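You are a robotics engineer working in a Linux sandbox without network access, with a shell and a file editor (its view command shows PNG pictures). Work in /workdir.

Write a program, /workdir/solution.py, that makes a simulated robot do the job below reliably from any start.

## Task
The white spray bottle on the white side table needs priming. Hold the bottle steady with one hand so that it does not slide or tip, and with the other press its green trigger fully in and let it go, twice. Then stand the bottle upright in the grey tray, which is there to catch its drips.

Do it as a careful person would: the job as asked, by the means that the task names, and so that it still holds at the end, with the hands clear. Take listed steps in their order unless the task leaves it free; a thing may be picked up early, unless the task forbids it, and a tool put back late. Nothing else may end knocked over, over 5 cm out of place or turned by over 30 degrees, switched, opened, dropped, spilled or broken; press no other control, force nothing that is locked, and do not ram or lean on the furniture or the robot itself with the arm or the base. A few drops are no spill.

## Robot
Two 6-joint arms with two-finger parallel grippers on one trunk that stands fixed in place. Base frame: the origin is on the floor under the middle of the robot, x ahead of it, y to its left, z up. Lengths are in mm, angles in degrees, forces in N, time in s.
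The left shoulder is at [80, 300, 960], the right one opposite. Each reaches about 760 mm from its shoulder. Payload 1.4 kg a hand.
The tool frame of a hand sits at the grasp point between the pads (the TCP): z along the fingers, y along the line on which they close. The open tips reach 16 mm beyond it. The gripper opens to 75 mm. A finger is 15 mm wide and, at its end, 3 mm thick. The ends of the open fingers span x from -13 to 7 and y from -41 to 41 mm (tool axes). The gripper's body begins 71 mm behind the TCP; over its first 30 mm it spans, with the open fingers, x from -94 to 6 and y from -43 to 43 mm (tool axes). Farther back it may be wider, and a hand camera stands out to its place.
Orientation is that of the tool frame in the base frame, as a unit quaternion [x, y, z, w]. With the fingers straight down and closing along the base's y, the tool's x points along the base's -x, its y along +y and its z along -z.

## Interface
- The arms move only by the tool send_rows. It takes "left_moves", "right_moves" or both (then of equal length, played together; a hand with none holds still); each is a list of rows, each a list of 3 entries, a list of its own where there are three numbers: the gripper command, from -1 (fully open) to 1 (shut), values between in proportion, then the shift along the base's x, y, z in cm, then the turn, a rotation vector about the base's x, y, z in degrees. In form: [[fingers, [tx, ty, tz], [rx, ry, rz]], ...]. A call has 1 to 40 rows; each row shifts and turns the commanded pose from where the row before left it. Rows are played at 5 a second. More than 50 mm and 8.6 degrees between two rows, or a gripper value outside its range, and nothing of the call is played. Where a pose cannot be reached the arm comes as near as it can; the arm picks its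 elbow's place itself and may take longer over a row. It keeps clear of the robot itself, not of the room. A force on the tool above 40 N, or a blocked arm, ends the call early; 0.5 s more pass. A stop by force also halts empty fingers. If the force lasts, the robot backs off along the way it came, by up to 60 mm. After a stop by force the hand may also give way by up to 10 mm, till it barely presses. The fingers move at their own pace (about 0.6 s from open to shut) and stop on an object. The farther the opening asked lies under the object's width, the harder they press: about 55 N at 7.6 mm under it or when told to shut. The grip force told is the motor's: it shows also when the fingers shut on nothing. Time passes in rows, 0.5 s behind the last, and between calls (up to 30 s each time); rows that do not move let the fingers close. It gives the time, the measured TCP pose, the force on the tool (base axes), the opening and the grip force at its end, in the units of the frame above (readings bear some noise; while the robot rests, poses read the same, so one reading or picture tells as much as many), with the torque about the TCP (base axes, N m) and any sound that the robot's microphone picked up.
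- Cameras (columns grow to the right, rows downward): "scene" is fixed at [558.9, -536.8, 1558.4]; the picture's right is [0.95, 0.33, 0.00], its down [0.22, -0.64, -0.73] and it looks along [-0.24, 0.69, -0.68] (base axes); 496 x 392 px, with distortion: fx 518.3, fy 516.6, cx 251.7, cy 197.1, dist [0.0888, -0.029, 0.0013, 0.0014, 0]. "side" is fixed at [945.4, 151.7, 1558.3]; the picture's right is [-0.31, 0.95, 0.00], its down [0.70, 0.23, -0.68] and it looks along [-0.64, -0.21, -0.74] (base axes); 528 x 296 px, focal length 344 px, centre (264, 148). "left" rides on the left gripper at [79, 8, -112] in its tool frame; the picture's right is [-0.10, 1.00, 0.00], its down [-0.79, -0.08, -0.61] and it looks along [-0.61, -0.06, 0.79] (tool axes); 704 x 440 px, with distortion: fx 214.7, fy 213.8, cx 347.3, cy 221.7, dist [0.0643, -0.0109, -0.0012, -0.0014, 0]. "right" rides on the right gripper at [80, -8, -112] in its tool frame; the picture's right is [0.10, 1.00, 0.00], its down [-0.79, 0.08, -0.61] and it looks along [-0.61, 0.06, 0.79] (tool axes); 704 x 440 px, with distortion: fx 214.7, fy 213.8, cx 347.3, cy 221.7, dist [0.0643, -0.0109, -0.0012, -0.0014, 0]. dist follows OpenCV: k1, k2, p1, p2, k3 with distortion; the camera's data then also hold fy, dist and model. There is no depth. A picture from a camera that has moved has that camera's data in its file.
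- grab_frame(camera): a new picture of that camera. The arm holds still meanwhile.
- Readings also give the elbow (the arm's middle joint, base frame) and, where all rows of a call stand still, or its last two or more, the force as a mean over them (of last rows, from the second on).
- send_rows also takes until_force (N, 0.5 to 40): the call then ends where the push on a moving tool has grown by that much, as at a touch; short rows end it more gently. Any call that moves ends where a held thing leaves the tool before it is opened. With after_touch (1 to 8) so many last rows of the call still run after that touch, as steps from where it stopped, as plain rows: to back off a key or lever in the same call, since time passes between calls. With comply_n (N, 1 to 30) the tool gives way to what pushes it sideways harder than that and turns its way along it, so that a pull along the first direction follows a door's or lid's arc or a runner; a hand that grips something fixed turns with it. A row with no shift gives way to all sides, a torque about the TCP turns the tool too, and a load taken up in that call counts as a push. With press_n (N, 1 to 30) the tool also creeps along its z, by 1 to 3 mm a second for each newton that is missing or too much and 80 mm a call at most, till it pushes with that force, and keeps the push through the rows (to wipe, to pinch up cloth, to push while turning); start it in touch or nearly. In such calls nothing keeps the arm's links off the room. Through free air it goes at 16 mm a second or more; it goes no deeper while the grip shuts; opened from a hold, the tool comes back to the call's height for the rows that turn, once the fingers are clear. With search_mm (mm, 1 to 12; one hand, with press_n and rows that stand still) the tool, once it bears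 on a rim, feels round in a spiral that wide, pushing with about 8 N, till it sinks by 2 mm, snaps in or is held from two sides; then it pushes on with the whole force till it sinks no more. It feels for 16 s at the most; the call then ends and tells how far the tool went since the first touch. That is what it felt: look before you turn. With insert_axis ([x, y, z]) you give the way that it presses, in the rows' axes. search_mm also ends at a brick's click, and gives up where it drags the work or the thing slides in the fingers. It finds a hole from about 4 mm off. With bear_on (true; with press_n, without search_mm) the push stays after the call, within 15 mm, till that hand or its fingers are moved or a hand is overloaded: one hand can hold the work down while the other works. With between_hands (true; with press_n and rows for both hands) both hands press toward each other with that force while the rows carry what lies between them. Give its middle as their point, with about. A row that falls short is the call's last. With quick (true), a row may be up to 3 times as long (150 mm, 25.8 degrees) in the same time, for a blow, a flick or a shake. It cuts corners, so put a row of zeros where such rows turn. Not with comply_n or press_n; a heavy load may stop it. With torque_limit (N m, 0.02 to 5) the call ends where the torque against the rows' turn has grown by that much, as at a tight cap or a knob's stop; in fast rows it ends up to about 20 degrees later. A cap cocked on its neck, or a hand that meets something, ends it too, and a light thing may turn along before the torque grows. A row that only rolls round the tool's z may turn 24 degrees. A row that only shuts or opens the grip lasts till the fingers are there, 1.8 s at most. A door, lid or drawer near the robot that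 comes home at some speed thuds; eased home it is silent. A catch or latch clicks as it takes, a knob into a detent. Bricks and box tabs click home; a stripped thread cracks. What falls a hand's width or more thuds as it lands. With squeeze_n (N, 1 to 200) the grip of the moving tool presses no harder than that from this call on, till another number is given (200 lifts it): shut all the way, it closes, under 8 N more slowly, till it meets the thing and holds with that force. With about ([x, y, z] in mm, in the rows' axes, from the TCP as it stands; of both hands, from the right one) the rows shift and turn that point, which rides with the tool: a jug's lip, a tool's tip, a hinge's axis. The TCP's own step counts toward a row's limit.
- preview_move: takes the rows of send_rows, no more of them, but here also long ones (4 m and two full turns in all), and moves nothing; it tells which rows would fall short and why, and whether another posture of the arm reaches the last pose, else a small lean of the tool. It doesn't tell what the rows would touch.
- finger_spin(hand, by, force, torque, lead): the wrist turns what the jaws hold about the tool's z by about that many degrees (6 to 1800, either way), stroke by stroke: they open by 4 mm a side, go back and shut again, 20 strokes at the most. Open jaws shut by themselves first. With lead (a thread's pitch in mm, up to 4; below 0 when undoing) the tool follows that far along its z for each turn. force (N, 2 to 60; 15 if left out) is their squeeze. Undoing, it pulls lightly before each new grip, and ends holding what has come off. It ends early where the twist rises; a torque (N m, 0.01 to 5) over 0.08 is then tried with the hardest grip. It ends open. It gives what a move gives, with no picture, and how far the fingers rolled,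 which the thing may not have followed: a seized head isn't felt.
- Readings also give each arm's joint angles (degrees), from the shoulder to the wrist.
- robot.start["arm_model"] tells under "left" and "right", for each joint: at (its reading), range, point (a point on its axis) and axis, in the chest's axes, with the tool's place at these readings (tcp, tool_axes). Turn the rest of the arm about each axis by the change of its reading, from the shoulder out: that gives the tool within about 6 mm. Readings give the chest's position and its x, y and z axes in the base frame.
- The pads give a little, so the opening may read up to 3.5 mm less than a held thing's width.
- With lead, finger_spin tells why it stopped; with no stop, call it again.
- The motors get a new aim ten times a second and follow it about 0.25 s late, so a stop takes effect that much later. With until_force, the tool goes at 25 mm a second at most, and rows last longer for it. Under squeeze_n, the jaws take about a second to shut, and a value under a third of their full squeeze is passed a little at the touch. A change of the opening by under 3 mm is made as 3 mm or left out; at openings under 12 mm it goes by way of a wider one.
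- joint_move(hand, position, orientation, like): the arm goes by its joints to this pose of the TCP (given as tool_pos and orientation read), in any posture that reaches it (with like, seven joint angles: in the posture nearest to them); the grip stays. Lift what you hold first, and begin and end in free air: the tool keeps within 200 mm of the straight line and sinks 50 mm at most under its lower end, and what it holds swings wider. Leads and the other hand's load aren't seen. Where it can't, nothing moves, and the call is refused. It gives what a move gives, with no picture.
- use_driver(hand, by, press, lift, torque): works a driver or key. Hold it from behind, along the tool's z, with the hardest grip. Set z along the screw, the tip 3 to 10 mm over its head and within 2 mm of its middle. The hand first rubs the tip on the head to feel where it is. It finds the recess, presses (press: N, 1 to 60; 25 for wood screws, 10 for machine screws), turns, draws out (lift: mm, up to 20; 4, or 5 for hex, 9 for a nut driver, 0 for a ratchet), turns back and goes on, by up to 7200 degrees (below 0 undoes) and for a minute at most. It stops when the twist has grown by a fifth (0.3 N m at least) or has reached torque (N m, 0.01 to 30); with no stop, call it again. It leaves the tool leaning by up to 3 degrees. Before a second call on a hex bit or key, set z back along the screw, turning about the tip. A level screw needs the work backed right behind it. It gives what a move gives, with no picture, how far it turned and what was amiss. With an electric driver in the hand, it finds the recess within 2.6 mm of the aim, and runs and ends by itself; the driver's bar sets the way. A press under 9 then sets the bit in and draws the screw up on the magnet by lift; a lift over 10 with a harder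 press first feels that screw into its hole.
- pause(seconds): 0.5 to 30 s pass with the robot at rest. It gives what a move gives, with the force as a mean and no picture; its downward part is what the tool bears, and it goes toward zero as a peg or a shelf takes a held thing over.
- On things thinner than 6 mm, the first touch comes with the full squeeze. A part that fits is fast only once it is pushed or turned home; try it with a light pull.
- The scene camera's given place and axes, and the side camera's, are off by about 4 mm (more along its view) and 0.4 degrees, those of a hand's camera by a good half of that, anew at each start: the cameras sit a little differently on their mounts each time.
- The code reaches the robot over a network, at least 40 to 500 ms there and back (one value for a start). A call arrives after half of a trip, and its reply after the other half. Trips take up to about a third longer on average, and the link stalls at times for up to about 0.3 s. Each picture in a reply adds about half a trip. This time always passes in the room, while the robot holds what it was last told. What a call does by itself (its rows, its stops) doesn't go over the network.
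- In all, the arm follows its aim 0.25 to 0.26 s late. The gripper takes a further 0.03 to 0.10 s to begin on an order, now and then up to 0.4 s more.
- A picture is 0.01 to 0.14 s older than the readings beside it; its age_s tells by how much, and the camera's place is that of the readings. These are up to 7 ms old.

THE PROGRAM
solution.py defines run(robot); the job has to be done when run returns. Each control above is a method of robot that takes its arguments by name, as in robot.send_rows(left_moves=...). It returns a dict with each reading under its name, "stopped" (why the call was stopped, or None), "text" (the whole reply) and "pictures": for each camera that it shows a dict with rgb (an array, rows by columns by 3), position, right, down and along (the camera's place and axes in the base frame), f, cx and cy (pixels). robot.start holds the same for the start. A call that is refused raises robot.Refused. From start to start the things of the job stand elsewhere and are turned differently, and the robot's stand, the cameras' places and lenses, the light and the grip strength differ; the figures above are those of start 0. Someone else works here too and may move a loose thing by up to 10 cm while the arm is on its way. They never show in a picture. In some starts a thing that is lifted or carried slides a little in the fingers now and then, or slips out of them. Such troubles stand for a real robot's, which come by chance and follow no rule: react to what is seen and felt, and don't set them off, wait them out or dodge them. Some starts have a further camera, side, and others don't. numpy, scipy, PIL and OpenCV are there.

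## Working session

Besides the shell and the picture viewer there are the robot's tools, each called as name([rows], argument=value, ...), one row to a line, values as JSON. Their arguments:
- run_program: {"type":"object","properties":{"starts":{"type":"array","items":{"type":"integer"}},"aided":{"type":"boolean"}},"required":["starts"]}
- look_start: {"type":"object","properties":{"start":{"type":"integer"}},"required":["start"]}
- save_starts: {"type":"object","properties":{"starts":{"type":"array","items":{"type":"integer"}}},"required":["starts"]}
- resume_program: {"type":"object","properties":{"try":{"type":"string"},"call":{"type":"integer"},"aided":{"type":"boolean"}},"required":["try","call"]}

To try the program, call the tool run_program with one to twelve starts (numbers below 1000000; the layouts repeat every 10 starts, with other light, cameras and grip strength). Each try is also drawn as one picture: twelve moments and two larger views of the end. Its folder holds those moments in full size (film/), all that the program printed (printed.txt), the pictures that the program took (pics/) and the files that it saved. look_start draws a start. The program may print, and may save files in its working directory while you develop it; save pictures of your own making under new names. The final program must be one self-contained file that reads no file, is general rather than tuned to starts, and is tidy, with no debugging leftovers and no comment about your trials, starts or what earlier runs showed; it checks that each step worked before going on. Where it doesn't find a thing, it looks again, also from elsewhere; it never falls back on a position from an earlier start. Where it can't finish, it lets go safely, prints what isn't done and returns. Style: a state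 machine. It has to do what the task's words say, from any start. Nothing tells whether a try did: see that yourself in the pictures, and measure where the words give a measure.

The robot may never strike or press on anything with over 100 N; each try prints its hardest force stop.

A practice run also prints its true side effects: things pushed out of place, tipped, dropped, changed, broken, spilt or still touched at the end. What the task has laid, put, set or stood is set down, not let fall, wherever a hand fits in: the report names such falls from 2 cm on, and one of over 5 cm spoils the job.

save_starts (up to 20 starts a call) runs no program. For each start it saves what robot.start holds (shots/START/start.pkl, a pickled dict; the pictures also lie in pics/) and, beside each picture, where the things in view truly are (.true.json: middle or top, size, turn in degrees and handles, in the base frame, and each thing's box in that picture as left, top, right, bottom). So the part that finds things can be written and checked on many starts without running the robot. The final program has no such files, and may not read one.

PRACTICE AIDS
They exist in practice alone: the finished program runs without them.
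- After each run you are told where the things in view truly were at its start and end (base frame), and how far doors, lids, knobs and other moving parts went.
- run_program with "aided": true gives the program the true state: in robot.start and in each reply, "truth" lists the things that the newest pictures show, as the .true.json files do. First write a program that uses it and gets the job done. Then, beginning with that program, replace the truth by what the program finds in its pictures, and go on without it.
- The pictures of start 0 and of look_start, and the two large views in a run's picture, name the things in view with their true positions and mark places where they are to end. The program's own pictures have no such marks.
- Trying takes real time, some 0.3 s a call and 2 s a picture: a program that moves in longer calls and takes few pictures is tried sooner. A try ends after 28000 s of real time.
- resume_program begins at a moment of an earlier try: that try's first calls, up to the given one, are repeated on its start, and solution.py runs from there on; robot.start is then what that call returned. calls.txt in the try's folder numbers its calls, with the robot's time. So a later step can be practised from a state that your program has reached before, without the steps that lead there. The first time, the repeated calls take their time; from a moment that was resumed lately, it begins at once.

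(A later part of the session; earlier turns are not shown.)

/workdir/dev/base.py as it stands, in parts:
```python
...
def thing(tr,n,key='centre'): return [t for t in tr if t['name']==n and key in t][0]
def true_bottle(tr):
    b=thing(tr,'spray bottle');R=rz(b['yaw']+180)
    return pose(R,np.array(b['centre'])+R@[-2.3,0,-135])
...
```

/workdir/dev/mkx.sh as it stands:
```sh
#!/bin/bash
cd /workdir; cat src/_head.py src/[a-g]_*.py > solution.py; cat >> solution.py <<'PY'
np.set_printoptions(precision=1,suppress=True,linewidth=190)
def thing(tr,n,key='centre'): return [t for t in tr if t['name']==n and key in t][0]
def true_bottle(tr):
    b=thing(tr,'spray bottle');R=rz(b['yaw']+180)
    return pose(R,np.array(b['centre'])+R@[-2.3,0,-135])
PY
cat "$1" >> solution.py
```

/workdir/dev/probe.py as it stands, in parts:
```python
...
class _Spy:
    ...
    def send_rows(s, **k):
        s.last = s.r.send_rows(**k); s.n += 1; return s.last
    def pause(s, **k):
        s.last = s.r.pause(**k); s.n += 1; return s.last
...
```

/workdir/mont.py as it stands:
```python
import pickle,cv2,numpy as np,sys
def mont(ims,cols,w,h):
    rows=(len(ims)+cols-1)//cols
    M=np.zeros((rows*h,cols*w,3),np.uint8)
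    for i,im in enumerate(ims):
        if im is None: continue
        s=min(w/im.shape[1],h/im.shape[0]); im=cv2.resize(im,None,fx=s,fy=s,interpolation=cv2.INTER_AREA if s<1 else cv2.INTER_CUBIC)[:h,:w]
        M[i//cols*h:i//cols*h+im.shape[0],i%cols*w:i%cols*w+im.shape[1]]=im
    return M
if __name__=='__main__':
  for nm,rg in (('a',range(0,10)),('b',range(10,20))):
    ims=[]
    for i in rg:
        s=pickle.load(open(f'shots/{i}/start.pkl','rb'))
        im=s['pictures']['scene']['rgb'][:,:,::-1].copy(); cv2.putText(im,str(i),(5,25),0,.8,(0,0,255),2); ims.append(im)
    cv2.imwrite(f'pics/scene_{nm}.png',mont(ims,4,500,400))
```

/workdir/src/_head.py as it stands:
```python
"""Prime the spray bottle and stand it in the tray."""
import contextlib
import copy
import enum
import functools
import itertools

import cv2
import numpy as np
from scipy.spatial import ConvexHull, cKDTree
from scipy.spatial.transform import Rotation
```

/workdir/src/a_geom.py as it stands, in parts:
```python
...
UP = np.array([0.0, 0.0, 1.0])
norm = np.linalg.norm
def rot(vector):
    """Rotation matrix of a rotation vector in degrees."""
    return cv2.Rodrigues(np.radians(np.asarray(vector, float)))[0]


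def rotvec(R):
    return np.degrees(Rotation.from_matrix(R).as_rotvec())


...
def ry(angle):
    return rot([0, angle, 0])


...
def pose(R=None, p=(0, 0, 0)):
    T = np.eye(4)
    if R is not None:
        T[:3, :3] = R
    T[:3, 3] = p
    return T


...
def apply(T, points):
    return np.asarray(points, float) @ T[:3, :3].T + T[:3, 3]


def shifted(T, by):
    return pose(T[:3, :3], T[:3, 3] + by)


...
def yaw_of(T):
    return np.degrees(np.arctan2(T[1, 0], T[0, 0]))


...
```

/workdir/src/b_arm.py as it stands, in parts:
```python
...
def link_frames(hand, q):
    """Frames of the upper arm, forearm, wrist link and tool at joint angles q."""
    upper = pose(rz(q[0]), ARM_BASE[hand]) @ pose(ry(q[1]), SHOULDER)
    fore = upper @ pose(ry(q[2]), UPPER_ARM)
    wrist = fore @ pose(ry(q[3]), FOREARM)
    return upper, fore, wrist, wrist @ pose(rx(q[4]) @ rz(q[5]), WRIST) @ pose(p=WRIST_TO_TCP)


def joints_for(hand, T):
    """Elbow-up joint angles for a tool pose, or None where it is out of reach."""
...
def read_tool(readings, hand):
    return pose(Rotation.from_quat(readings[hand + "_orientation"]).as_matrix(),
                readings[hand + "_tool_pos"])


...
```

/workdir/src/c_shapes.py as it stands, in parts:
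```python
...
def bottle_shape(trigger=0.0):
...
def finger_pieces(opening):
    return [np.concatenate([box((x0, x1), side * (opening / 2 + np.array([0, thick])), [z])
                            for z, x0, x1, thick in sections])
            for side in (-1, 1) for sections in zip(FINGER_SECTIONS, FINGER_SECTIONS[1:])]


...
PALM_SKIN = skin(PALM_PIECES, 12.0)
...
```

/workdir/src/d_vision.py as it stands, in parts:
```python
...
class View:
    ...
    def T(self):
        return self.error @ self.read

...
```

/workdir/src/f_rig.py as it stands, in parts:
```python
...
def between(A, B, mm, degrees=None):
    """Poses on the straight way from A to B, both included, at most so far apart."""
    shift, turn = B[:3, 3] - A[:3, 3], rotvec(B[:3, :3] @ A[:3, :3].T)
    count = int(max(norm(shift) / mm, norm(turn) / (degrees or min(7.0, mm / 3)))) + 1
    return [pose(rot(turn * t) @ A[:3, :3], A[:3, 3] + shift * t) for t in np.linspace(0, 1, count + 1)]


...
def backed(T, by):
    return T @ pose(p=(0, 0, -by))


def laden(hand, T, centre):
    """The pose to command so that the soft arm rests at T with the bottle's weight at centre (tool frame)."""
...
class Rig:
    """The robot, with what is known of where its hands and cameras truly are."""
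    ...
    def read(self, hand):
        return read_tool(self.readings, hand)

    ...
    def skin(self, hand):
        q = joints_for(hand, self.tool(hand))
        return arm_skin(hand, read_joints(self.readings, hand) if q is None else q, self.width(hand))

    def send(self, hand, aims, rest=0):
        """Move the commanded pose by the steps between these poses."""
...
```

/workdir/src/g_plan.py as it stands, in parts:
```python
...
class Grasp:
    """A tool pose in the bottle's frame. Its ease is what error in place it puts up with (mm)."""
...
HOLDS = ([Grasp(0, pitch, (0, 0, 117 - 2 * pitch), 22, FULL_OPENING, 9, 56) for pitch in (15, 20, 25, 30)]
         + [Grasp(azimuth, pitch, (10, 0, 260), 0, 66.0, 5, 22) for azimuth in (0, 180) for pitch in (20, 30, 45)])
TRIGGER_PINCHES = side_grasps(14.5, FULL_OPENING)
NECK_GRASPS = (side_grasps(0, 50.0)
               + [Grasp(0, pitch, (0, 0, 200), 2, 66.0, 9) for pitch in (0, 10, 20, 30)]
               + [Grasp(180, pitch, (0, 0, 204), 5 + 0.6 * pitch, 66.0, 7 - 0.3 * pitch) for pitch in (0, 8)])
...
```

resume_program(try="009_start2", call=201, aided=true)

```text
start 2: the program ran to its end; ended at 376 s after 10 calls; force stops 0; side effects: spray is still touched; picture: runs/010_start2/film.png
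truly, at the start (base frame, mm): spray bottle middle [541.0, -108.0, 955.0], turned -169.0 degrees; spray bottle trigger middle [577.0, -100.0, 1045.0], turned to -0.0 degrees (shut 0.0, open 20.0); housing tray top [692.0, 35.0, 823.0], turned 34.0 degrees; rubber stamp middle [718.0, 204.0, 859.0], turned -90.0 degrees; housing tray middle [692.0, 35.0, 834.0], turned 34.0 degrees; workpiece pallet middle [632.0, 640.0, 823.0], turned -90.0 degrees
truly, at the end (base frame, mm): spray bottle middle [543.0, -107.0, 955.0], turned -168.0 degrees; spray bottle trigger middle [579.0, -100.0, 1045.0], turned to -0.0 degrees (shut 0.0, open 20.0); housing tray top [692.0, 35.0, 823.0], turned 34.0 degrees; rubber stamp middle [718.0, 204.0, 859.0], turned -90.0 degrees; housing tray middle [692.0, 35.0, 834.0], turned 34.0 degrees
truly, parts that move: spray bottle trigger turns from 0 (shut) to 20 (open) degrees: -0 at the start, -0 to 20 on the way, -0 at the end
[  0.2   0.4  81.1   6.9 -13.2   0.1] [115.   0.   3.]
0 B [0. 0. 0.] 0 T [ 0.3 -0.6  0.4] [ 0.1 -0.2 -0.1] lag [-0.3  0.6  7. ] [-0.  -1.1  0.5] dq [ 0.1 -0.4 -0.1 -0.7 -0.   0.1] [-2.5, -1.0, -2.3]
1 B [0. 0. 0.] 0 T [0.  0.2 0.9] [ 0.  -0.2 -0. ] lag [ 0.  -0.1 13.9] [ 0.1 -2.4  0.8] dq [-0.  -0.7 -0.1 -1.8 -0.   0. ] [-1.9, 0.1, -2.0]
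2 B [0. 0. 0.] 0 T [-0.1  0.6  1.3] [-0.1 -0.2 -0.1] lag [ 0.2 -0.5 20.8] [ 0.3 -3.6  1.3] dq [-0.1 -1.  -0.2 -2.6 -0.   0.1] [-1.1, -1.5, -2.5]
3 B [0. 0. 0.] 0 T [0.  0.1 1.5] [ 0.  -0.3 -0. ] lag [ 0.1  0.1 28. ] [ 0.2 -4.9  1.6] dq [-0.  -1.3 -0.4 -3.4 -0.1  0.1] [-0.3, -0.1, -2.3]
4 B [0. 0. 0.] 0 T [0.1 0.  1.9] [ 0.1 -0.3 -0.1] lag [ 0.   0.2 35. ] [ 0.2 -6.2  2.1] dq [-0.  -1.5 -0.5 -4.5 -0.2  0.1] [0.0, -0.6, -3.7]
5 B [0. 0. 0.] 0 T [-0.1  0.5  2.2] [-0.1 -0.5 -0.1] lag [ 0.2 -0.3 42.1] [ 0.4 -7.3  2.5] dq [-0.1 -1.8 -0.8 -5.1 -0.   0.2] [-0.3, -0.8, -3.0]
6 B [0. 0. 0.] 0 T [-0.1  0.5  2.6] [ 0.1 -0.5 -0.1] lag [ 0.2 -0.2 49. ] [ 0.3 -8.6  3. ] dq [-0.1 -2.  -0.9 -6.1 -0.3  0.2] [-1.0, -0.5, -4.9]
7 B [0. 0. 0.] 0 T [-0.1  1.   2.8] [ 0.  -0.5 -0.2] lag [ 0.3 -0.7 56.2] [ 0.5 -9.9  3.4] dq [-0.2 -2.2 -1.1 -7.1 -0.3  0.2] [-3.9, -1.1, -5.2]
the right arm stopped (stopped in row 1 (right hand): the arm was blocked; the commanded pose is now the measured one)
8 B [0. 0. 0.] 0 T [-0.1  0.5  0.3] [ 0.1 -0.2 -0.1] lag [ 0.3 -0.2 66.1] [  0.4 -11.5   3.7] dq [-0.1 -2.5 -1.6 -8.  -0.3 -0. ] [-0.1, -0.5, -0.5]
pause B [0. 0. 0.] 0 T [-0.1  0.5  0.3] [-0.1 -0.2 -0.1] lag [ 0.3 -0.2 66.1] [  0.6 -11.5   3.7] dq [-0.1 -2.4 -1.6 -8.1 -0.1 -0. ] [-0.1, 0.0, 0.6]
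```

```bash
cd /workdir && cat > dev/e7.py <<'EOF'
def run(robot):
    robot.start.setdefault('pictures',{})
    g=Rig(robot);H='right';g.opening[H]=0;B=true_bottle(robot.start['truth']);T0=g.read(H)
    c=np.array([115,0,3.])
    def st(tag):
        b=thing(g.readings['truth'],'spray bottle');T=g.read(H);C=g.command[H]
        print(tag,'B',(true_bottle(g.readings['truth'])-B)[:3,3],b['tilt'],'T',T[:3,3]-T0[:3,3],rotvec(T0[:3,:3].T@T[:3,:3]),'lag',(C-T)[:3,3],rotvec(T[:3,:3].T@C[:3,:3]),g.readings[H+'_wrist_force'],g.readings['time'])
    def go(tag,aims,rest=0):
        try: g.send(H,aims,rest);st(tag);return True
        except Setback as e: print(e);st(tag);g.command[H]=g.read(H);return False
    def to(tag,C,mm=8,rest=0): return go(tag,between(g.command[H],C,mm),rest)
    L=laden(H,T0,c)
    to('load+rest',L,rest=3)
    ok=go('load+lift',between(g.command[H],L,8)+between(L,shifted(L,42*UP),8)[1:])
    if not ok: ok=go('load+lift+rest',between(g.command[H],L,8)+between(L,shifted(L,42*UP),8)[1:],rest=3)
    if ok:
        for tag,d,rest in (('y30',[0,30,0],0),('x50',[50,0,0],0),('rest',[0,0,0],4),('z5',[0,0,5],0),('y3',[0,3,0],0),('z-10r',[0,0,-10],2),('z-10',[0,0,-10],0),('z20',[0,0,20],0),('z-26',[0,0,-26],0)):
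            if not to(tag,shifted(g.command[H],d),rest=rest): break
    print([l for l in g.readings['text'].split('\n') if not l.startswith(('left','chest'))])
EOF
dev/mkx.sh dev/e7.py
```

```text
(no output)
```

resume_program(try="009_start2", call=201, aided=true)

```text
start 2: the program ran to its end; ended at 377 s after 3 calls; force stops 0; side effects: spray is still touched; picture: runs/011_start2/film.png
truly, at the start (base frame, mm): spray bottle middle [541.0, -108.0, 955.0], turned -169.0 degrees; spray bottle trigger middle [577.0, -100.0, 1045.0], turned to -0.0 degrees (shut 0.0, open 20.0); housing tray top [692.0, 35.0, 823.0], turned 34.0 degrees; rubber stamp middle [718.0, 204.0, 859.0], turned -90.0 degrees; housing tray middle [692.0, 35.0, 834.0], turned 34.0 degrees; workpiece pallet middle [632.0, 640.0, 823.0], turned -90.0 degrees
truly, at the end (base frame, mm): spray bottle middle [544.0, -106.0, 957.0], turned -168.0 degrees; spray bottle trigger middle [586.0, -94.0, 1045.0], turned to -0.0 degrees (shut 0.0, open 20.0); housing tray top [692.0, 35.0, 823.0], turned 34.0 degrees; rubber stamp middle [718.0, 204.0, 859.0], turned -90.0 degrees; housing tray middle [692.0, 35.0, 834.0], turned 34.0 degrees
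truly, parts that move: spray bottle trigger turns from 0 (shut) to 20 (open) degrees: -0 at the start, -0 to -0 on the way, -0 at the end
the right arm stopped (stopped in row 14 (right hand): the arm was blocked; the commanded pose is now the measured one)
load+rest B [0. 0. 0.] 0 T [-0.1  0.7  0.4] [0. 0. 0.] lag [ 0.3 -0.3 80.7] [  0.6 -14.2   4.4] [-0.3, -1.1, -0.5] 367.5
the right arm stopped (stopped in row 17 (right hand): the arm was blocked; the commanded pose is now the measured one)
load+lift B [-8. -4.  3.] 5 T [-0.2  0.2  3.2] [-0.4  5.8 -2. ] lag [  0.4   0.2 119.9] [  1.  -20.    6.4] [-0.7, 0.2, -1.6] 372.1
the right arm stopped (stopped in row 19 (right hand): the arm was blocked; the commanded pose is now the measured one)
load+lift+rest B [1. 1. 2.] 5 T [8.4 4.8 3.1] [-0.2  5.5 -2. ] lag [ -8.2  -4.4 120. ] [  0.9 -19.8   6.5] [0.2, 0.7, -2.1] 377.2
['time: 377.2', 'right_tool_pos: [538.6, -103.3, 1040.8]', 'right_orientation: [-0.088, 0.716, 0.037, 0.692]', 'right_wrist_force: [0.2, 0.7, -2.1]', 'right_mean force: [0.81, -0.6, -12.12]', 'right_moment: [-0.04, 0.09, 0.0]', 'right_grip_width: 32.4', 'right_finger_force: 51.3', 'right_joint angles: [28.4, 10.2, 0.0, 123.4, -41.1, 108.2, -3.2]', 'right_elbow: [118.9, -268.1, 1220.1]', "right joints allow a turn about the tool's z of: [120.0, -110.0]", 'stops so far: 3', 'stopped in row 19 (right hand): the arm was blocked; the commanded pose is now the measured one']
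```

```bash
cd /workdir && cat > dev/e7.py <<'EOF'
def run(robot):
    robot.start.setdefault('pictures',{})
    g=Rig(robot);H='right';g.opening[H]=0;B=true_bottle(robot.start['truth']);T0=g.read(H)
    c=np.array([115,0,3.])
    def st(tag):
        b=thing(g.readings['truth'],'spray bottle');T=g.read(H);C=g.command[H]
        print(tag,'B',(true_bottle(g.readings['truth'])-B)[:3,3],b['tilt'],'T',T[:3,3]-T0[:3,3],rotvec(T0[:3,:3].T@T[:3,:3]),'lag',(C-T)[:3,3],rotvec(T[:3,:3].T@C[:3,:3]),g.readings[H+'_wrist_force'],g.readings['time'],(g.readings['stopped'] or '')[:70])
    def go(tag,aims,rest=0,quiet=False,**o):
        rows=[[1,((Y[:3,3]-X[:3,3])/10).tolist(),rotvec(Y[:3,:3]@X[:3,:3].T).tolist()] for X,Y in zip(aims,aims[1:])]+[[1,[0,0,0],[0,0,0]]]*rest
        try: g.readings=robot.send_rows(right_moves=rows,**o)
        except robot.Refused as e: print(tag,'refused',e);return False
        g.command[H]=aims[-1]
        if not quiet or g.readings['stopped']: st(tag)
        if g.readings['stopped']: g.command[H]=g.read(H)
        return not g.readings['stopped']
    def to(tag,C,mm=8,**o): return go(tag,between(g.command[H],C,mm),**o)
    L=laden(H,T0,c);to('reset',L)
    for name,end in(('laden',L),('pos only',shifted(T0,[0,0,100])),('rot only',pose(L[:3,:3]@T0[:3,:3].T@L[:3,:3],T0[:3,3]))):
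        aims=between(T0,end,3,1.0);k0=len(aims)//2
        to(name,aims[k0],rest=2)
        for k in range(k0+1,len(aims)):
            T=g.read(H);prev=(norm((g.command[H]-T)[:3,3]),norm(rotvec(T[:3,:3].T@g.command[H][:3,:3])))
            if not to(f'{name} {k}',aims[k],rest=2,quiet=k<len(aims)-1): print('  last ok lag',np.array(prev));break
        to('home',T0,quiet=True)
    for o in(dict(comply_n=30),dict(until_force=40),dict(torque_limit=5),dict(quick=True)):
        ok=go(str(o),between(g.command[H],L,8)+between(L,shifted(L,25*UP),8)[1:],**o)
        if ok: to('  y',shifted(g.command[H],[0,10,0]),**o)
        to('home',T0)
EOF
dev/mkx.sh dev/e7.py
```

```text
(no output)
```

resume_program(try="009_start2", call=201, aided=true)

```text
start 2: the program ran to its end; ended at 453 s after 50 calls; force stops 0; side effects: spray is still touched; picture: runs/012_start2/film.png
truly, at the start (base frame, mm): spray bottle middle [541.0, -108.0, 955.0], turned -169.0 degrees; spray bottle trigger middle [577.0, -100.0, 1045.0], turned to -0.0 degrees (shut 0.0, open 20.0); housing tray top [692.0, 35.0, 823.0], turned 34.0 degrees; rubber stamp middle [718.0, 204.0, 859.0], turned -90.0 degrees; housing tray middle [692.0, 35.0, 834.0], turned 34.0 degrees; workpiece pallet middle [632.0, 640.0, 823.0], turned -90.0 degrees
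truly, at the end (base frame, mm): spray bottle middle [552.0, -99.0, 955.0], turned -161.0 degrees; spray bottle trigger middle [586.0, -88.0, 1045.0], turned to -0.0 degrees (shut 0.0, open 20.0); housing tray top [692.0, 35.0, 823.0], turned 34.0 degrees; rubber stamp middle [718.0, 204.0, 859.0], turned -90.0 degrees; housing tray middle [692.0, 35.0, 834.0], turned 34.0 degrees
truly, parts that move: spray bottle trigger turns from 0 (shut) to 20 (open) degrees: -0 at the start, -0 to -0 on the way, -0 at the end
0 T [-0.2  0.8  0.3] [0. 0. 0.] lag [ 0.4 -0.4 80.8] [  0.6 -14.2   4.4] [-0.8, -1.0, -1.4] 366.9 stopped in row 11 (right hand): the arm was blocked; the commanded pos
laden B [-1.  0.  0.] 0 T [ 0.2 -0.4  2.7] [ 0.2 -0.5 -0.2] lag [-0.1  0.6 37.9] [ 0.2 -6.6  2.4] [2.7, 0.7, -4.0] 369.2 
laden 22 B [-1.  0.  0.] 0 T [-0.1  0.2  0.7] [ 0.  -0.2 -0. ] lag [ 0.3  0.1 63.1] [  0.5 -11.    3.5] [-0.1, 0.4, -1.0] 380.3 stopped in row 3 (right hand): the arm was blocked; the commanded pose
  last ok lag [57.6 10.6]
pos only B [-4. -2.  0.] 1 T [-3.4 -0.8  3.2] [-0.6  6.6 -1.6] lag [ 3.4  0.8 46.8] [ 0.6 -6.6  1.6] [0.2, -0.4, -6.9] 383.8 
pos only 29 B [-12.  -6.   2.] 4 T [-7.1 -1.1  2.5] [-1.1 13.1 -3.3] lag [ 7.1  1.1 82.8] [  1.1 -13.1   3.3] [-0.4, 0.2, -1.6] 400.1 stopped in row 3 (right hand): the arm was blocked; the commanded pose
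  last ok lag [76.4 12.3]
rot only B [ 1.  -6.2  0. ] 1 T [ 1.4 -6.4  0.3] [  2.  -13.2   1.6] lag [-1.4  6.4 -0.3] [-1.1 -1.   3. ] [-1.2, -0.7, 2.7] 404.4 
rot only 30 B [ 5.  -6.2  1. ] 3 T [ 7.  -6.5  1.9] [  2.4 -15.1   3.2] lag [-7.   6.5 -1.9] [ -0.8 -13.2   6. ] [-4.1, -2.4, -0.4] 424.2 
{'comply_n': 30} B [-8.9 -6.3  2. ] 4 T [-2.5 -2.4  2.8] [-1.1 15.2 -3.3] lag [  2.7   2.8 103.3] [  1.6 -29.4   7.7] [-0.5, 0.2, -1.3] 431.5 stopped in row 15 (right hand): the arm was blocked; the commanded pos
home B [ 3.1 -3.2  0. ] 0 T [ 3.7 -1.7  0.3] [ 0.5  0.2 -0.6] lag [-3.7  1.7 -0.3] [-0.5 -0.2  0.6] [-0.9, -1.1, 0.8] 433.5 
{'until_force': 40} B [ 5.1 -1.2  1. ] 3 T [10.8  0.8  1.4] [ 0.5  2.8 -1.3] lag [-10.6  -0.4 104.7] [  0.2 -17.    5.8] [-0.1, 0.2, -1.5] 439.0 stopped in row 15 (right hand): the arm was blocked; the commanded pos
home B [ 1.1 -3.2  0. ] 0 T [ 2.6 -1.8  0.1] [ 0.5 -0.4 -0.5] lag [-2.6  1.8 -0.1] [-0.5  0.4  0.5] [3.1, 0.7, -0.9] 440.2 
{'torque_limit': 5} B [-0.9 -1.2  2. ] 3 T [6.  1.7 0.9] [ 0.1  3.  -1.5] lag [ -5.8  -1.3 105.2] [  0.6 -17.2   6. ] [-0.1, -0.7, -2.0] 444.4 stopped in row 15 (right hand): the arm was blocked; the commanded pos
home B [-2.9 -2.2  1. ] 1 T [ 1.2 -0.7 -0.2] [ 0.1  0.6 -0.8] lag [-1.2  0.7  0.2] [-0.1 -0.6  0.8] [0.2, 0.4, -1.8] 445.5 
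{'quick': True} B [10.1  6.7  0. ] 0 T [  4.8   2.2 116.5] [  0.7 -18.7   5.4] lag [ -4.6  -1.8 -10.4] [-0.   4.5 -1. ] [0.2, -0.5, 0.4] 449.3 stopped in row 14 (right hand): the held thing left the tool; the comm
home B [9.1 7.7 0. ] 0 T [ 1.3  1.5 74. ] [  0.2 -12.5   3.9] lag [ -1.3  -1.5 -74. ] [-0.2 12.5 -3.9] [0.3, 0.9, 7.8] 453.1
```

```bash
cd /workdir && cat > dev/t3.py <<'EOF'
exec(open('/workdir/dev/base.py').read())
L=pickle.load(open('runs/009_start2/log.pkl','rb'));r=[e for e in L if e['n']==200][0]['r'];H='right';T0=read_tool(r,H)
def dq(Tp,Tr,Cp,Cr):
    T=pose(T0[:3,:3]@rot(Tr),T0[:3,3]+Tp);C=pose(T0[:3,:3]@rot(Cr),T0[:3,3]+Cp)
    return joints_for(H,C)-joints_for(H,T),norm((C-T)[:3,3])
print('laden',dq([0,0,3],[0,-.5,0],[0,0,66.5],[.5,-11.7,3.5]))
print('pos',dq([-7,-1,6],[-1.1,12.5,-3.3],[0,0,88],[0,-.5,0]))
# 008
def lag008(q,up):
    T=link_frames(H,np.array(q))[3];C=shifted(link_frames(H,np.array([27.7,-4.2,152.8,-37.2,1.2,.4]))[3],[0,0,up]);return joints_for(H,C)-q,norm((C-T)[:3,3])
print(lag008([27.9,-14.8,143.4,-5.7,.9,.3],84),lag008([27.8,-16.6,138.9,1.1,.9,.3],108))
EOF
python dev/t3.py
```

```text
laden (array([-0. , -2.2, -1.5, -8.1, -0.1, -0.2]), np.float64(63.5))
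pos (array([-0.1, -3.3, -3. , -7.4,  0.4, -0.9]), np.float64(82.30431337420902))
(array([-0.2, -2.6, -3.2, -5.8,  0.3,  0.1]), np.float64(65.25328209999405)) (array([-0.1, -2.5, -3.2, -6.3,  0.3,  0.1]), np.float64(66.75410569894365))
```

```bash
cd /workdir && python - <<'EOF'
import pickle
for i in range(0,20,3):
    s=pickle.load(open(f'shots/{i}/start.pkl','rb'));print(s['left_tool_pos'],s['left_orientation'],s['right_tool_pos'],s['right_orientation'],s['right_joint angles'])
EOF
cat > dev/e7.py <<'EOF'
def run(robot):
    robot.start.setdefault('pictures',{})
    g=Rig(robot);H='right';g.opening[H]=0;B=true_bottle(robot.start['truth']);T0=g.read(H)
    c=np.array([115,0,3.])
    def st(tag):
        b=thing(g.readings['truth'],'spray bottle');T=g.read(H);C=g.command[H]
        print(tag,'B',(true_bottle(g.readings['truth'])-B)[:3,3],b['tilt'],'T',T[:3,3]-T0[:3,3],rotvec(T0[:3,:3].T@T[:3,:3]),'lag',(C-T)[:3,3],joints_for(H,C)-joints_for(H,T),g.readings[H+'_wrist_force'],g.readings['time'],(g.readings['stopped'] or '')[:90])
    def jm(tag,C):
        try: g.readings=robot.joint_move(hand=H,position=C[:3,3].tolist(),orientation=Rotation.from_matrix(C[:3,:3]).as_quat().tolist(),like=g.readings[H+'_joint angles'])
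        except robot.Refused as e: print(tag,'refused',e);return
        g.command[H]=C;st(tag)
    L=laden(H,T0,c)
    jm('load',L);print([l for l in g.readings['text'].split('\n') if not l.startswith(('left','chest'))])
    jm('lift',shifted(L,[0,0,30]))
    jm('y',shifted(L,[0,20,30]))
    jm('home',T0)
EOF
dev/mkx.sh dev/e7.py
```

```text
[398.7, 302.8, 887.0] [0.0, 1.0, 0.003, 0.005] [398.1, -301.9, 885.0] [-0.001, 1.0, -0.003, 0.003] [-0.2, 26.7, 0.0, 93.3, 59.7, 90.3, -0.2]
[397.5, 297.4, 884.1] [0.005, 1.0, -0.004, 0.0] [398.5, -302.7, 884.0] [0.0, 1.0, -0.003, 0.004] [-0.2, 26.7, 0.0, 93.5, 59.4, 90.4, -0.2]
[397.0, 300.1, 885.7] [0.004, 1.0, 0.004, 0.001] [397.9, -300.4, 884.7] [-0.001, 1.0, 0.003, 0.004] [-0.2, 26.6, 0.0, 93.4, 59.6, 89.7, -0.3]
[397.9, 299.6, 886.2] [0.004, 1.0, 0.003, 0.003] [397.5, -299.2, 884.3] [-0.004, 1.0, -0.002, 0.001] [0.3, 26.8, 0.0, 93.3, 59.9, 90.2, -0.2]
[398.4, 297.6, 886.6] [0.004, 1.0, -0.004, 0.003] [399.0, -301.1, 885.0] [0.0, 1.0, 0.003, 0.004] [-0.3, 26.7, 0.0, 93.2, 59.6, 89.7, -0.3]
[398.1, 299.7, 886.7] [0.004, 1.0, 0.004, 0.003] [393.9, -300.1, 885.0] [-0.001, 1.0, 0.004, -0.006] [-0.2, 26.8, 0.0, 93.4, 60.6, 89.6, -0.3]
[397.4, 297.7, 893.7] [0.004, 1.0, -0.003, 0.001] [397.9, -300.9, 879.9] [0.0, 1.0, 0.003, -0.011] [-0.3, 28.5, 0.0, 92.0, 60.8, 89.7, -0.3]
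```

resume_program(try="009_start2", call=201, aided=true)

```text
start 2: the program ran to its end; ended at 368 s after 4 calls; force stops 0; side effects: spray is still touched; picture: runs/013_start2/film.png
truly, at the start (base frame, mm): spray bottle middle [541.0, -108.0, 955.0], turned -169.0 degrees; spray bottle trigger middle [577.0, -100.0, 1045.0], turned to -0.0 degrees (shut 0.0, open 20.0); housing tray top [692.0, 35.0, 823.0], turned 34.0 degrees; rubber stamp middle [718.0, 204.0, 859.0], turned -90.0 degrees; housing tray middle [692.0, 35.0, 834.0], turned 34.0 degrees; workpiece pallet middle [632.0, 640.0, 823.0], turned -90.0 degrees
truly, at the end (base frame, mm): spray bottle middle [535.0, -98.0, 955.0], turned -167.0 degrees; spray bottle trigger middle [571.0, -91.0, 1046.0], turned to -0.0 degrees (shut 0.0, open 20.0); housing tray top [692.0, 35.0, 823.0], turned 34.0 degrees; rubber stamp middle [718.0, 204.0, 859.0], turned -90.0 degrees; housing tray middle [692.0, 35.0, 834.0], turned 34.0 degrees
truly, parts that move: spray bottle trigger turns from 0 (shut) to 20 (open) degrees: -0 at the start, -0 to -0 on the way, -0 at the end
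load B [0. 0. 0.] 0 T [ 0.7 -1.   4.3] [ 0.2 -0.8 -0.2] lag [-0.5  1.4 76.8] [ 0.1 -2.4 -2.2 -9.5 -0.2  0.3] [-0.4, -0.4, -10.2] 364.4 
['time: 364.4', 'right_tool_pos: [530.9, -109.1, 1042.0]', 'right_orientation: [-0.072, 0.678, 0.05, 0.73]', 'right_wrist_force: [-0.4, -0.4, -10.2]', 'right_moment: [0.02, -0.1, -0.03]', 'right_grip_width: 32.5', 'right_finger_force: 51.3', 'right_joint angles: [28.2, 10.7, 0.0, 129.7, -54.7, 108.2, -3.4]', 'right_elbow: [120.9, -267.0, 1219.0]']
lift B [-3. -1.  5.] 3 T [ 1.8  0.5 11.1] [ 0.   1.9 -1.1] lag [ -1.6  -0.1 100. ] [-0.  -4.  -3.4 -9.6 -0.3  0.2] [3.4, 2.3, -13.1] 365.4 
y B [-1. 20. 25.] 1 T [ 0.  20.6 29.5] [-0.4 -0.3 -0.8] lag [ 0.2 -0.2 81.6] [ 0.  -2.1 -3.  -9.8  0.2 -0.1] [-5.6, -3.1, -8.5] 366.4 
home B [-8. 10.  0.] 1 T [-2.7  7.6  1.1] [-1.1  0.7  0.4] lag [ 2.7 -7.6 -1.1] [-0.7  0.5  0.6 -1.8  0.4 -0.6] [1.2, 2.8, 2.8] 367.4
```

```bash
cd /workdir && python - <<'EOF'
s=open('dev/e7.py').read()
s=s[:s.index("    jm('load'")]+'''    def wait(): g.readings=robot.pause(seconds=1);st('   pause')
    jm('load',L);wait()
    U=shifted(L,[0,0,45])
    jm('lift',U);wait()
    for k in range(2): jm('same',U);wait()
    for k in range(1,4): jm('y+4',shifted(U,[0,4*k,0]));wait()
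    U=shifted(U,[0,12,0])
    for k in range(1,4): jm('up 30',shifted(U,[0,0,30*k]));wait()
    U=shifted(U,[0,0,90])
    for k in range(2): jm('same',U);wait()
    jm('far',shifted(U,[60,120,0]));wait()
'''
open('dev/e7.py','w').write(s)
EOF
dev/mkx.sh dev/e7.py
```

```text
(no output)
```

resume_program(try="009_start2", call=201, aided=true)

```text
start 2: the program ran to its end; ended at 399 s after 26 calls; force stops 0; side effects: spray is still touched; picture: runs/014_start2/film.png
truly, at the start (base frame, mm): spray bottle middle [541.0, -108.0, 955.0], turned -169.0 degrees; spray bottle trigger middle [577.0, -100.0, 1045.0], turned to -0.0 degrees (shut 0.0, open 20.0); housing tray top [692.0, 35.0, 823.0], turned 34.0 degrees; rubber stamp middle [718.0, 204.0, 859.0], turned -90.0 degrees; housing tray middle [692.0, 35.0, 834.0], turned 34.0 degrees; workpiece pallet middle [632.0, 640.0, 823.0], turned -90.0 degrees
truly, at the end (base frame, mm): spray bottle middle [612.0, 40.0, 1071.0], turned -160.0 degrees; spray bottle trigger middle [642.0, 56.0, 1162.0], turned to -0.0 degrees (shut 0.0, open 20.0); housing tray top [692.0, 35.0, 823.0], turned 34.0 degrees; rubber stamp middle [718.0, 204.0, 859.0], turned -90.0 degrees; housing tray middle [692.0, 35.0, 834.0], turned 34.0 degrees
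truly, parts that move: spray bottle trigger turns from 0 (shut) to 20 (open) degrees: -0 at the start, -0 to -0 on the way, -0 at the end
1] [-1.5, -2.5, -8.8] 375.1 
   pause B [ 0.  3. 25.] 2 T [ 3.1  5.2 30.6] [-0.4  1.3 -0.9] lag [-2.9 -0.8 95.5] [ 0.2 -3.4 -3.3 -9.7  0.3  0. ] [3.8, 0.8, -11.1] 376.8 
y+4 B [ 0.  8. 28.] 2 T [ 2.5  9.1 33.2] [-0.4  1.  -0.7] lag [-2.3 -0.7 92.9] [ 0.1 -3.1 -3.3 -9.7  0.3 -0.2] [-0.9, -2.0, -10.0] 377.7 
   pause B [ 0.  8. 28.] 2 T [ 2.5  9.2 33.5] [-0.4  1.  -0.7] lag [-2.3 -0.8 92.6] [ 0.1 -3.1 -3.3 -9.8  0.2 -0.2] [-1.2, -1.9, -9.3] 379.4 
y+4 B [-1. 11. 30.] 2 T [ 1.9 12.1 35.3] [-0.3  0.8 -0.7] lag [-1.7  0.3 90.8] [ 0.2 -2.7 -3.4 -9.9  0.2 -0.3] [-3.7, -3.9, -8.0] 380.4 
   pause B [-1. 11. 31.] 2 T [ 1.7 12.3 35.6] [-0.4  0.7 -0.7] lag [-1.5  0.1 90.5] [ 0.2 -2.7 -3.4 -9.8  0.3 -0.2] [-2.6, -1.7, -8.9] 382.1 
up 30 B [ 4. 14. 50.] 3 T [ 7.7 15.2 55.7] [-0.3  1.6 -1.1] lag [ -7.5  -2.8 100.4] [ 0.2 -4.  -3.3 -9.5  0.2 -0.2] [0.3, -0.1, -13.0] 383.1 
   pause B [ 4. 14. 50.] 2 T [ 7.7 15.3 55.9] [-0.4  1.5 -1. ] lag [ -7.5  -2.9 100.2] [ 0.2 -4.  -3.3 -9.5  0.3 -0.3] [1.7, -0.4, -10.0] 384.8 
up 30 B [ 7. 16. 83.] 2 T [10.2 16.2 88.4] [-0.2  1.1 -0.9] lag [-10.   -3.8  97.7] [ 0.3 -3.7 -3.4 -9.2  0.2 -0.2] [0.4, -0.1, -12.3] 385.8 
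   pause B [ 7. 16. 83.] 2 T [10.2 16.3 88.5] [-0.4  1.  -0.9] lag [-10.   -3.9  97.6] [ 0.3 -3.6 -3.4 -9.2  0.4 -0.2] [1.2, -0.5, -9.8] 387.5 
up 30 B [ 11.  18. 110.] 2 T [ 13.4  17.7 116.4] [-0.4  1.2 -0.9] lag [-13.2  -5.3  99.7] [ 0.4 -3.6 -3.7 -9.2  0.4 -0.3] [0.9, -0.7, -12.2] 388.4 
   pause B [ 10.  18. 110.] 2 T [ 13.4  17.8 116. ] [-0.4  1.4 -0.8] lag [-13.2  -5.4 100.1] [ 0.4 -3.7 -3.6 -9.4  0.4 -0.4] [1.3, -0.1, -11.0] 390.2 
same B [ 10.  18. 110.] 2 T [ 13.4  17.9 116.2] [-0.4  1.4 -0.8] lag [-13.2  -5.5  99.9] [ 0.4 -3.7 -3.5 -9.4  0.4 -0.4] [0.0, -0.7, -11.2] 391.2 
   pause B [ 10.  18. 111.] 2 T [ 13.3  18.  116.5] [-0.4  1.3 -0.9] lag [-13.1  -5.6  99.6] [ 0.3 -3.6 -3.5 -9.3  0.4 -0.3] [0.0, -1.1, -11.1] 392.9 
same B [ 10.  18. 111.] 2 T [ 13.3  18.  116.7] [-0.4  1.3 -0.9] lag [-13.1  -5.6  99.4] [ 0.3 -3.6 -3.5 -9.4  0.4 -0.3] [0.3, 0.2, -9.8] 393.8 
   pause B [ 10.  18. 111.] 2 T [ 13.5  18.3 117.1] [-0.4  1.2 -0.9] lag [-13.3  -5.9  99. ] [ 0.3 -3.7 -3.4 -9.3  0.4 -0.3] [0.5, -0.1, -10.9] 395.5 
far B [ 69.1 147.7 116. ] 4 T [ 68.9 144.5 124.5] [-1.5 -1.1 -2. ] lag [ -8.7 -12.1  91.6] [-0.1 -2.5 -3.7 -8.9  0.7 -0.8] [-8.7, -6.5, -12.3] 396.8 
   pause B [ 69.1 146.7 116. ] 4 T [ 68.9 144.  124.7] [-1.2 -1.  -2. ] lag [ -8.7 -11.6  91.4] [-0.2 -2.6 -3.5 -9.1  0.4 -0.9] [-5.4, -4.8, -11.3] 398.5
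```

```bash
cd /workdir && cat runs/014_start2/printed.txt | cut -c1-190
```

```text
load B [0. 0. 0.] 0 T [ 0.7 -1.   4.3] [ 0.2 -0.8 -0.2] lag [-0.5  1.4 76.8] [ 0.1 -2.4 -2.2 -9.5 -0.2  0.3] [-0.4, -0.4, -10.2] 364.4 
   pause B [0. 0. 0.] 0 T [ 0.5 -0.2  4.4] [ 0.1 -0.7 -0.1] lag [-0.3  0.6 76.7] [ 0.  -2.4 -2.2 -9.7 -0.2  0.2] [0.4, 0.6, -7.1] 366.2 
lift B [-1.  0. 21.] 3 T [ 3.3  1.1 26.3] [ 0.   1.7 -1.1] lag [-3.1 -0.7 99.8] [-0.  -3.9 -3.5 -9.4 -0.3  0.3] [-0.1, 0.5, -13.7] 367.2 
   pause B [-1.  0. 21.] 3 T [ 3.4  1.1 26.5] [-0.1  1.7 -1. ] lag [-3.2 -0.7 99.6] [ 0.  -3.9 -3.4 -9.5 -0.2  0.2] [0.8, 0.0, -10.9] 368.9 
same B [-1.  0. 21.] 3 T [ 3.4  1.2 26.7] [-0.1  1.7 -1. ] lag [-3.2 -0.8 99.4] [ 0.  -3.9 -3.4 -9.5 -0.2  0.2] [0.8, 1.0, -11.2] 369.8 
   pause B [-1.  0. 22.] 3 T [ 3.6  1.1 27. ] [-0.1  1.7 -1. ] lag [-3.4 -0.7 99.1] [ 0.1 -3.8 -3.3 -9.6 -0.1  0.2] [0.5, 0.3, -11.2] 371.5 
same B [ 0.  0. 22.] 3 T [ 3.7  1.1 27.2] [ 0.   1.6 -0.9] lag [-3.5 -0.7 98.9] [ 0.  -3.9 -3.3 -9.5 -0.2  0.2] [1.8, 0.9, -11.6] 372.5 
   pause B [ 0.  0. 22.] 3 T [ 3.7  1.2 27.5] [-0.1  1.5 -0.9] lag [-3.5 -0.8 98.6] [ 0.1 -3.9 -3.4 -9.4 -0.   0.2] [0.4, -0.3, -11.4] 374.2 
y+4 B [-1.  3. 24.] 2 T [ 2.9  4.6 29. ] [-0.3  1.4 -0.9] lag [-2.7 -0.2 97.1] [ 0.2 -3.5 -3.5 -9.5  0.2  0.1] [-1.5, -2.5, -8.8] 375.1 
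   pause B [ 0.  3. 25.] 2 T [ 3.1  5.2 30.6] [-0.4  1.3 -0.9] lag [-2.9 -0.8 95.5] [ 0.2 -3.4 -3.3 -9.7  0.3  0. ] [3.8, 0.8, -11.1] 376.8 
y+4 B [ 0.  8. 28.] 2 T [ 2.5  9.1 33.2] [-0.4  1.  -0.7] lag [-2.3 -0.7 92.9] [ 0.1 -3.1 -3.3 -9.7  0.3 -0.2] [-0.9, -2.0, -10.0] 377.7 
   pause B [ 0.  8. 28.] 2 T [ 2.5  9.2 33.5] [-0.4  1.  -0.7] lag [-2.3 -0.8 92.6] [ 0.1 -3.1 -3.3 -9.8  0.2 -0.2] [-1.2, -1.9, -9.3] 379.4 
y+4 B [-1. 11. 30.] 2 T [ 1.9 12.1 35.3] [-0.3  0.8 -0.7] lag [-1.7  0.3 90.8] [ 0.2 -2.7 -3.4 -9.9  0.2 -0.3] [-3.7, -3.9, -8.0] 380.4 
   pause B [-1. 11. 31.] 2 T [ 1.7 12.3 35.6] [-0.4  0.7 -0.7] lag [-1.5  0.1 90.5] [ 0.2 -2.7 -3.4 -9.8  0.3 -0.2] [-2.6, -1.7, -8.9] 382.1 
up 30 B [ 4. 14. 50.] 3 T [ 7.7 15.2 55.7] [-0.3  1.6 -1.1] lag [ -7.5  -2.8 100.4] [ 0.2 -4.  -3.3 -9.5  0.2 -0.2] [0.3, -0.1, -13.0] 383.1 
   pause B [ 4. 14. 50.] 2 T [ 7.7 15.3 55.9] [-0.4  1.5 -1. ] lag [ -7.5  -2.9 100.2] [ 0.2 -4.  -3.3 -9.5  0.3 -0.3] [1.7, -0.4, -10.0] 384.8 
up 30 B [ 7. 16. 83.] 2 T [10.2 16.2 88.4] [-0.2  1.1 -0.9] lag [-10.   -3.8  97.7] [ 0.3 -3.7 -3.4 -9.2  0.2 -0.2] [0.4, -0.1, -12.3] 385.8 
   pause B [ 7. 16. 83.] 2 T [10.2 16.3 88.5] [-0.4  1.  -0.9] lag [-10.   -3.9  97.6] [ 0.3 -3.6 -3.4 -9.2  0.4 -0.2] [1.2, -0.5, -9.8] 387.5 
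up 30 B [ 11.  18. 110.] 2 T [ 13.4  17.7 116.4] [-0.4  1.2 -0.9] lag [-13.2  -5.3  99.7] [ 0.4 -3.6 -3.7 -9.2  0.4 -0.3] [0.9, -0.7, -12.2] 388.4 
   pause B [ 10.  18. 110.] 2 T [ 13.4  17.8 116. ] [-0.4  1.4 -0.8] lag [-13.2  -5.4 100.1] [ 0.4 -3.7 -3.6 -9.4  0.4 -0.4] [1.3, -0.1, -11.0] 390.2 
same B [ 10.  18. 110.] 2 T [ 13.4  17.9 116.2] [-0.4  1.4 -0.8] lag [-13.2  -5.5  99.9] [ 0.4 -3.7 -3.5 -9.4  0.4 -0.4] [0.0, -0.7, -11.2] 391.2 
   pause B [ 10.  18. 111.] 2 T [ 13.3  18.  116.5] [-0.4  1.3 -0.9] lag [-13.1  -5.6  99.6] [ 0.3 -3.6 -3.5 -9.3  0.4 -0.3] [0.0, -1.1, -11.1] 392.9 
same B [ 10.  18. 111.] 2 T [ 13.3  18.  116.7] [-0.4  1.3 -0.9] lag [-13.1  -5.6  99.4] [ 0.3 -3.6 -3.5 -9.4  0.4 -0.3] [0.3, 0.2, -9.8] 393.8 
   pause B [ 10.  18. 111.] 2 T [ 13.5  18.3 117.1] [-0.4  1.2 -0.9] lag [-13.3  -5.9  99. ] [ 0.3 -3.7 -3.4 -9.3  0.4 -0.3] [0.5, -0.1, -10.9] 395.5 
far B [ 69.1 147.7 116. ] 4 T [ 68.9 144.5 124.5] [-1.5 -1.1 -2. ] lag [ -8.7 -12.1  91.6] [-0.1 -2.5 -3.7 -8.9  0.7 -0.8] [-8.7, -6.5, -12.3] 396.8 
   pause B [ 69.1 146.7 116. ] 4 T [ 68.9 144.  124.7] [-1.2 -1.  -2. ] lag [ -8.7 -11.6  91.4] [-0.2 -2.6 -3.5 -9.1  0.4 -0.9] [-5.4, -4.8, -11.3] 398.5 
```

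```bash
cd /workdir && cat > dev/g2.py <<'EOF'
exec(open('/workdir/dev/base.py').read())
tree=cKDTree(skin([c for c,_ in bottle_shape().pieces],1.5))
def cl(T,o,fine={}):
    if o not in fine: fine[o]=np.r_[skin(finger_pieces(o),2.0),PALM_SKIN]
    best=(99,None)
    for b in(0,8,16,24,32,45):
        P=apply(backed(T,b),fine[o]);d,i=tree.query(P,distance_upper_bound=20);k=d.argmin()
        if d[k]<best[0]: best=(round(d[k],1),tree.data[i[k]].round(),b)
    return best
for name,G in(('hold',HOLDS),('pinch',TRIGGER_PINCHES[:16]),('neck',NECK_GRASPS[:16]+NECK_GRASPS[32:])):
    for g in G: print(name,f'az{yaw_of(g.T@pose(ry(-90))):.0f} p{np.degrees(np.arcsin(-g.T[2,2])):.0f}',round(g.ease,1),*cl(g.T,g.opening))
print()
for az in(60,70,80,90,100,110):
  for p in(0,10,20,30):
    res=[(cl(Grasp(az,p,(x,0,z),sh,o,0).T,o)[0],x,z,sh,o) for x in(0,) for z in(190,196) for sh in(0,4,7) for o in(46,52,58)]
    print(az,p,sorted(res)[::-1][:3])
EOF
python dev/g2.py 2>&1 | sed 's/np.float64//g'
```

```text
hold az0 p15 9 8.7 [-10. -29.  94.] 0
hold az0 p20 9 8.8 [-10. -29.  84.] 0
hold az0 p25 9 8.9 [-10. -29.  75.] 0
hold az0 p30 9 9.0 [-10. -28.  68.] 0
hold az0 p20 5 99 None
hold az0 p30 5 99 None
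hold az0 p45 5 99 None
hold az180 p20 5 99 None
hold az180 p30 5 99 None
hold az180 p45 5 99 None
pinch az80 p-0 3.6 0.4 [-34. -10. 228.] 0
pinch az80 p7 2.8 0.2 [-30. -10. 230.] 0
pinch az80 p14 1.9 0.3 [-31.  -6. 229.] 0
pinch az80 p20 1.2 0.2 [-31.  -5. 230.] 0
pinch az90 p-0 5.4 5.4 [-32. -11. 229.] 0
pinch az90 p7 4.6 3.8 [-32. -11. 229.] 0
pinch az90 p14 3.7 2.1 [-30. -11. 230.] 0
pinch az90 p20 3.0 0.9 [-30. -11. 230.] 0
pinch az100 p-0 7.2 5.8 [ 46.   6. 217.] 0
pinch az100 p7 6.4 5.8 [ 46.   6. 217.] 0
pinch az100 p14 5.5 5.9 [ 46.   6. 217.] 0
pinch az100 p20 4.8 6.0 [ 46.   1. 223.] 0
pinch az110 p-0 7.6 5.7 [ 46.   6. 220.] 0
pinch az110 p7 6.7 5.7 [ 46.   6. 221.] 0
pinch az110 p14 5.9 5.6 [ 46.   6. 221.] 0
pinch az110 p20 5.2 5.5 [ 46.   6. 223.] 0
neck az80 p-0 3.6 1.1 [-34. -11. 228.] 0
neck az80 p7 2.8 0.3 [-34.  -8. 228.] 0
neck az80 p14 1.9 0.3 [-36. -10. 229.] 0
neck az80 p20 1.2 0.2 [-31. -11. 236.] 0
neck az90 p-0 5.4 4.6 [-33. -11. 228.] 0
neck az90 p7 4.6 3.0 [-32. -11. 229.] 0
neck az90 p14 3.7 1.7 [-32. -11. 229.] 0
neck az90 p20 3.0 0.7 [-32. -11. 230.] 0
neck az100 p-0 7.2 5.4 [ 38.  -6. 227.] 0
neck az100 p7 6.4 4.4 [ 37.  -6. 229.] 0
neck az100 p14 5.5 3.3 [ 37.  -6. 231.] 0
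neck az100 p20 4.8 2.3 [ 36.  -6. 234.] 0
neck az110 p-0 7.6 0.6 [ 38.  -6. 227.] 0
neck az110 p7 6.7 0.5 [ 37.  -5. 230.] 0
neck az110 p14 5.9 0.3 [ 39.  -6. 228.] 0
neck az110 p20 5.2 0.2 [ 40.  -6. 235.] 0
neck az0 p-0 9 16.8 [ -0. -16. 217.] 0
neck az0 p10 9 16.8 [ -0. -16. 216.] 0
neck az0 p20 9 16.8 [ -0. -16. 214.] 0
neck az0 p30 9 13.0 [-32.   0. 261.] 0
neck az180 p-0 7.0 16.5 [ 58.   0. 264.] 0
neck az180 p8 4.6 13.1 [ 58.   0. 269.] 0

60 0 [((7.1), 0, 190, 7, 58), ((5.8), 0, 190, 7, 52), ((5.6), 0, 190, 4, 58)]
60 10 [((0.7), 0, 190, 7, 58), ((0.3), 0, 196, 7, 46), ((0.3), 0, 196, 4, 58)]
60 20 [((0.3), 0, 196, 7, 58), ((0.2), 0, 196, 4, 52), ((0.2), 0, 190, 7, 52)]
60 30 [((0.2), 0, 196, 7, 58), ((0.2), 0, 190, 7, 58), ((0.1), 0, 196, 7, 46)]
70 0 [((7.8), 0, 190, 7, 58), ((7.7), 0, 190, 7, 52), ((7.7), 0, 190, 7, 46)]
70 10 [((1.9), 0, 190, 7, 58), ((1.7), 0, 190, 7, 52), ((1.7), 0, 190, 7, 46)]
70 20 [((0.3), 0, 190, 7, 58), ((0.3), 0, 190, 7, 52), ((0.2), 0, 196, 7, 46)]
70 30 [((0.2), 0, 196, 7, 52), ((0.2), 0, 196, 7, 46), ((0.2), 0, 190, 4, 52)]
80 0 [((10.5), 0, 190, 7, 52), ((8.9), 0, 190, 4, 52), ((7.8), 0, 190, 7, 46)]
80 10 [((5.2), 0, 190, 7, 46), ((5.1), 0, 190, 7, 58), ((5.1), 0, 190, 7, 52)]
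80 20 [((0.3), 0, 190, 7, 52), ((0.3), 0, 190, 7, 46), ((0.3), 0, 190, 4, 52)]
80 30 [((0.2), 0, 196, 0, 46), ((0.2), 0, 190, 7, 58), ((0.2), 0, 190, 4, 46)]
90 0 [((9.0), 0, 190, 7, 52), ((8.9), 0, 196, 7, 52), ((8.6), 0, 190, 4, 52)]
90 10 [((8.7), 0, 190, 7, 52), ((7.2), 0, 190, 7, 46), ((7.0), 0, 190, 4, 52)]
90 20 [((4.4), 0, 190, 7, 46), ((3.6), 0, 190, 7, 58), ((3.6), 0, 190, 7, 52)]
90 30 [((0.3), 0, 190, 7, 46), ((0.2), 0, 196, 7, 58), ((0.2), 0, 196, 7, 52)]
100 0 [((7.8), 0, 190, 7, 46), ((7.2), 0, 190, 4, 46), ((6.9), 0, 196, 7, 46)]
100 10 [((7.2), 0, 190, 7, 46), ((6.9), 0, 190, 4, 46), ((6.8), 0, 196, 7, 46)]
100 20 [((5.6), 0, 190, 7, 46), ((4.3), 0, 196, 7, 46), ((3.7), 0, 190, 7, 52)]
100 30 [((0.2), 0, 196, 7, 46), ((0.2), 0, 196, 0, 46), ((0.2), 0, 190, 7, 58)]
110 0 [((5.8), 0, 196, 7, 46), ((5.7), 0, 190, 7, 46), ((4.9), 0, 196, 4, 46)]
110 10 [((4.0), 0, 190, 7, 46), ((2.9), 0, 196, 7, 46), ((2.4), 0, 190, 4, 46)]
110 20 [((0.3), 0, 196, 7, 46), ((0.3), 0, 196, 4, 46), ((0.3), 0, 190, 7, 46)]
110 30 [((0.1), 0, 196, 7, 58), ((0.1), 0, 196, 7, 52), ((0.1), 0, 196, 7, 46)]
```

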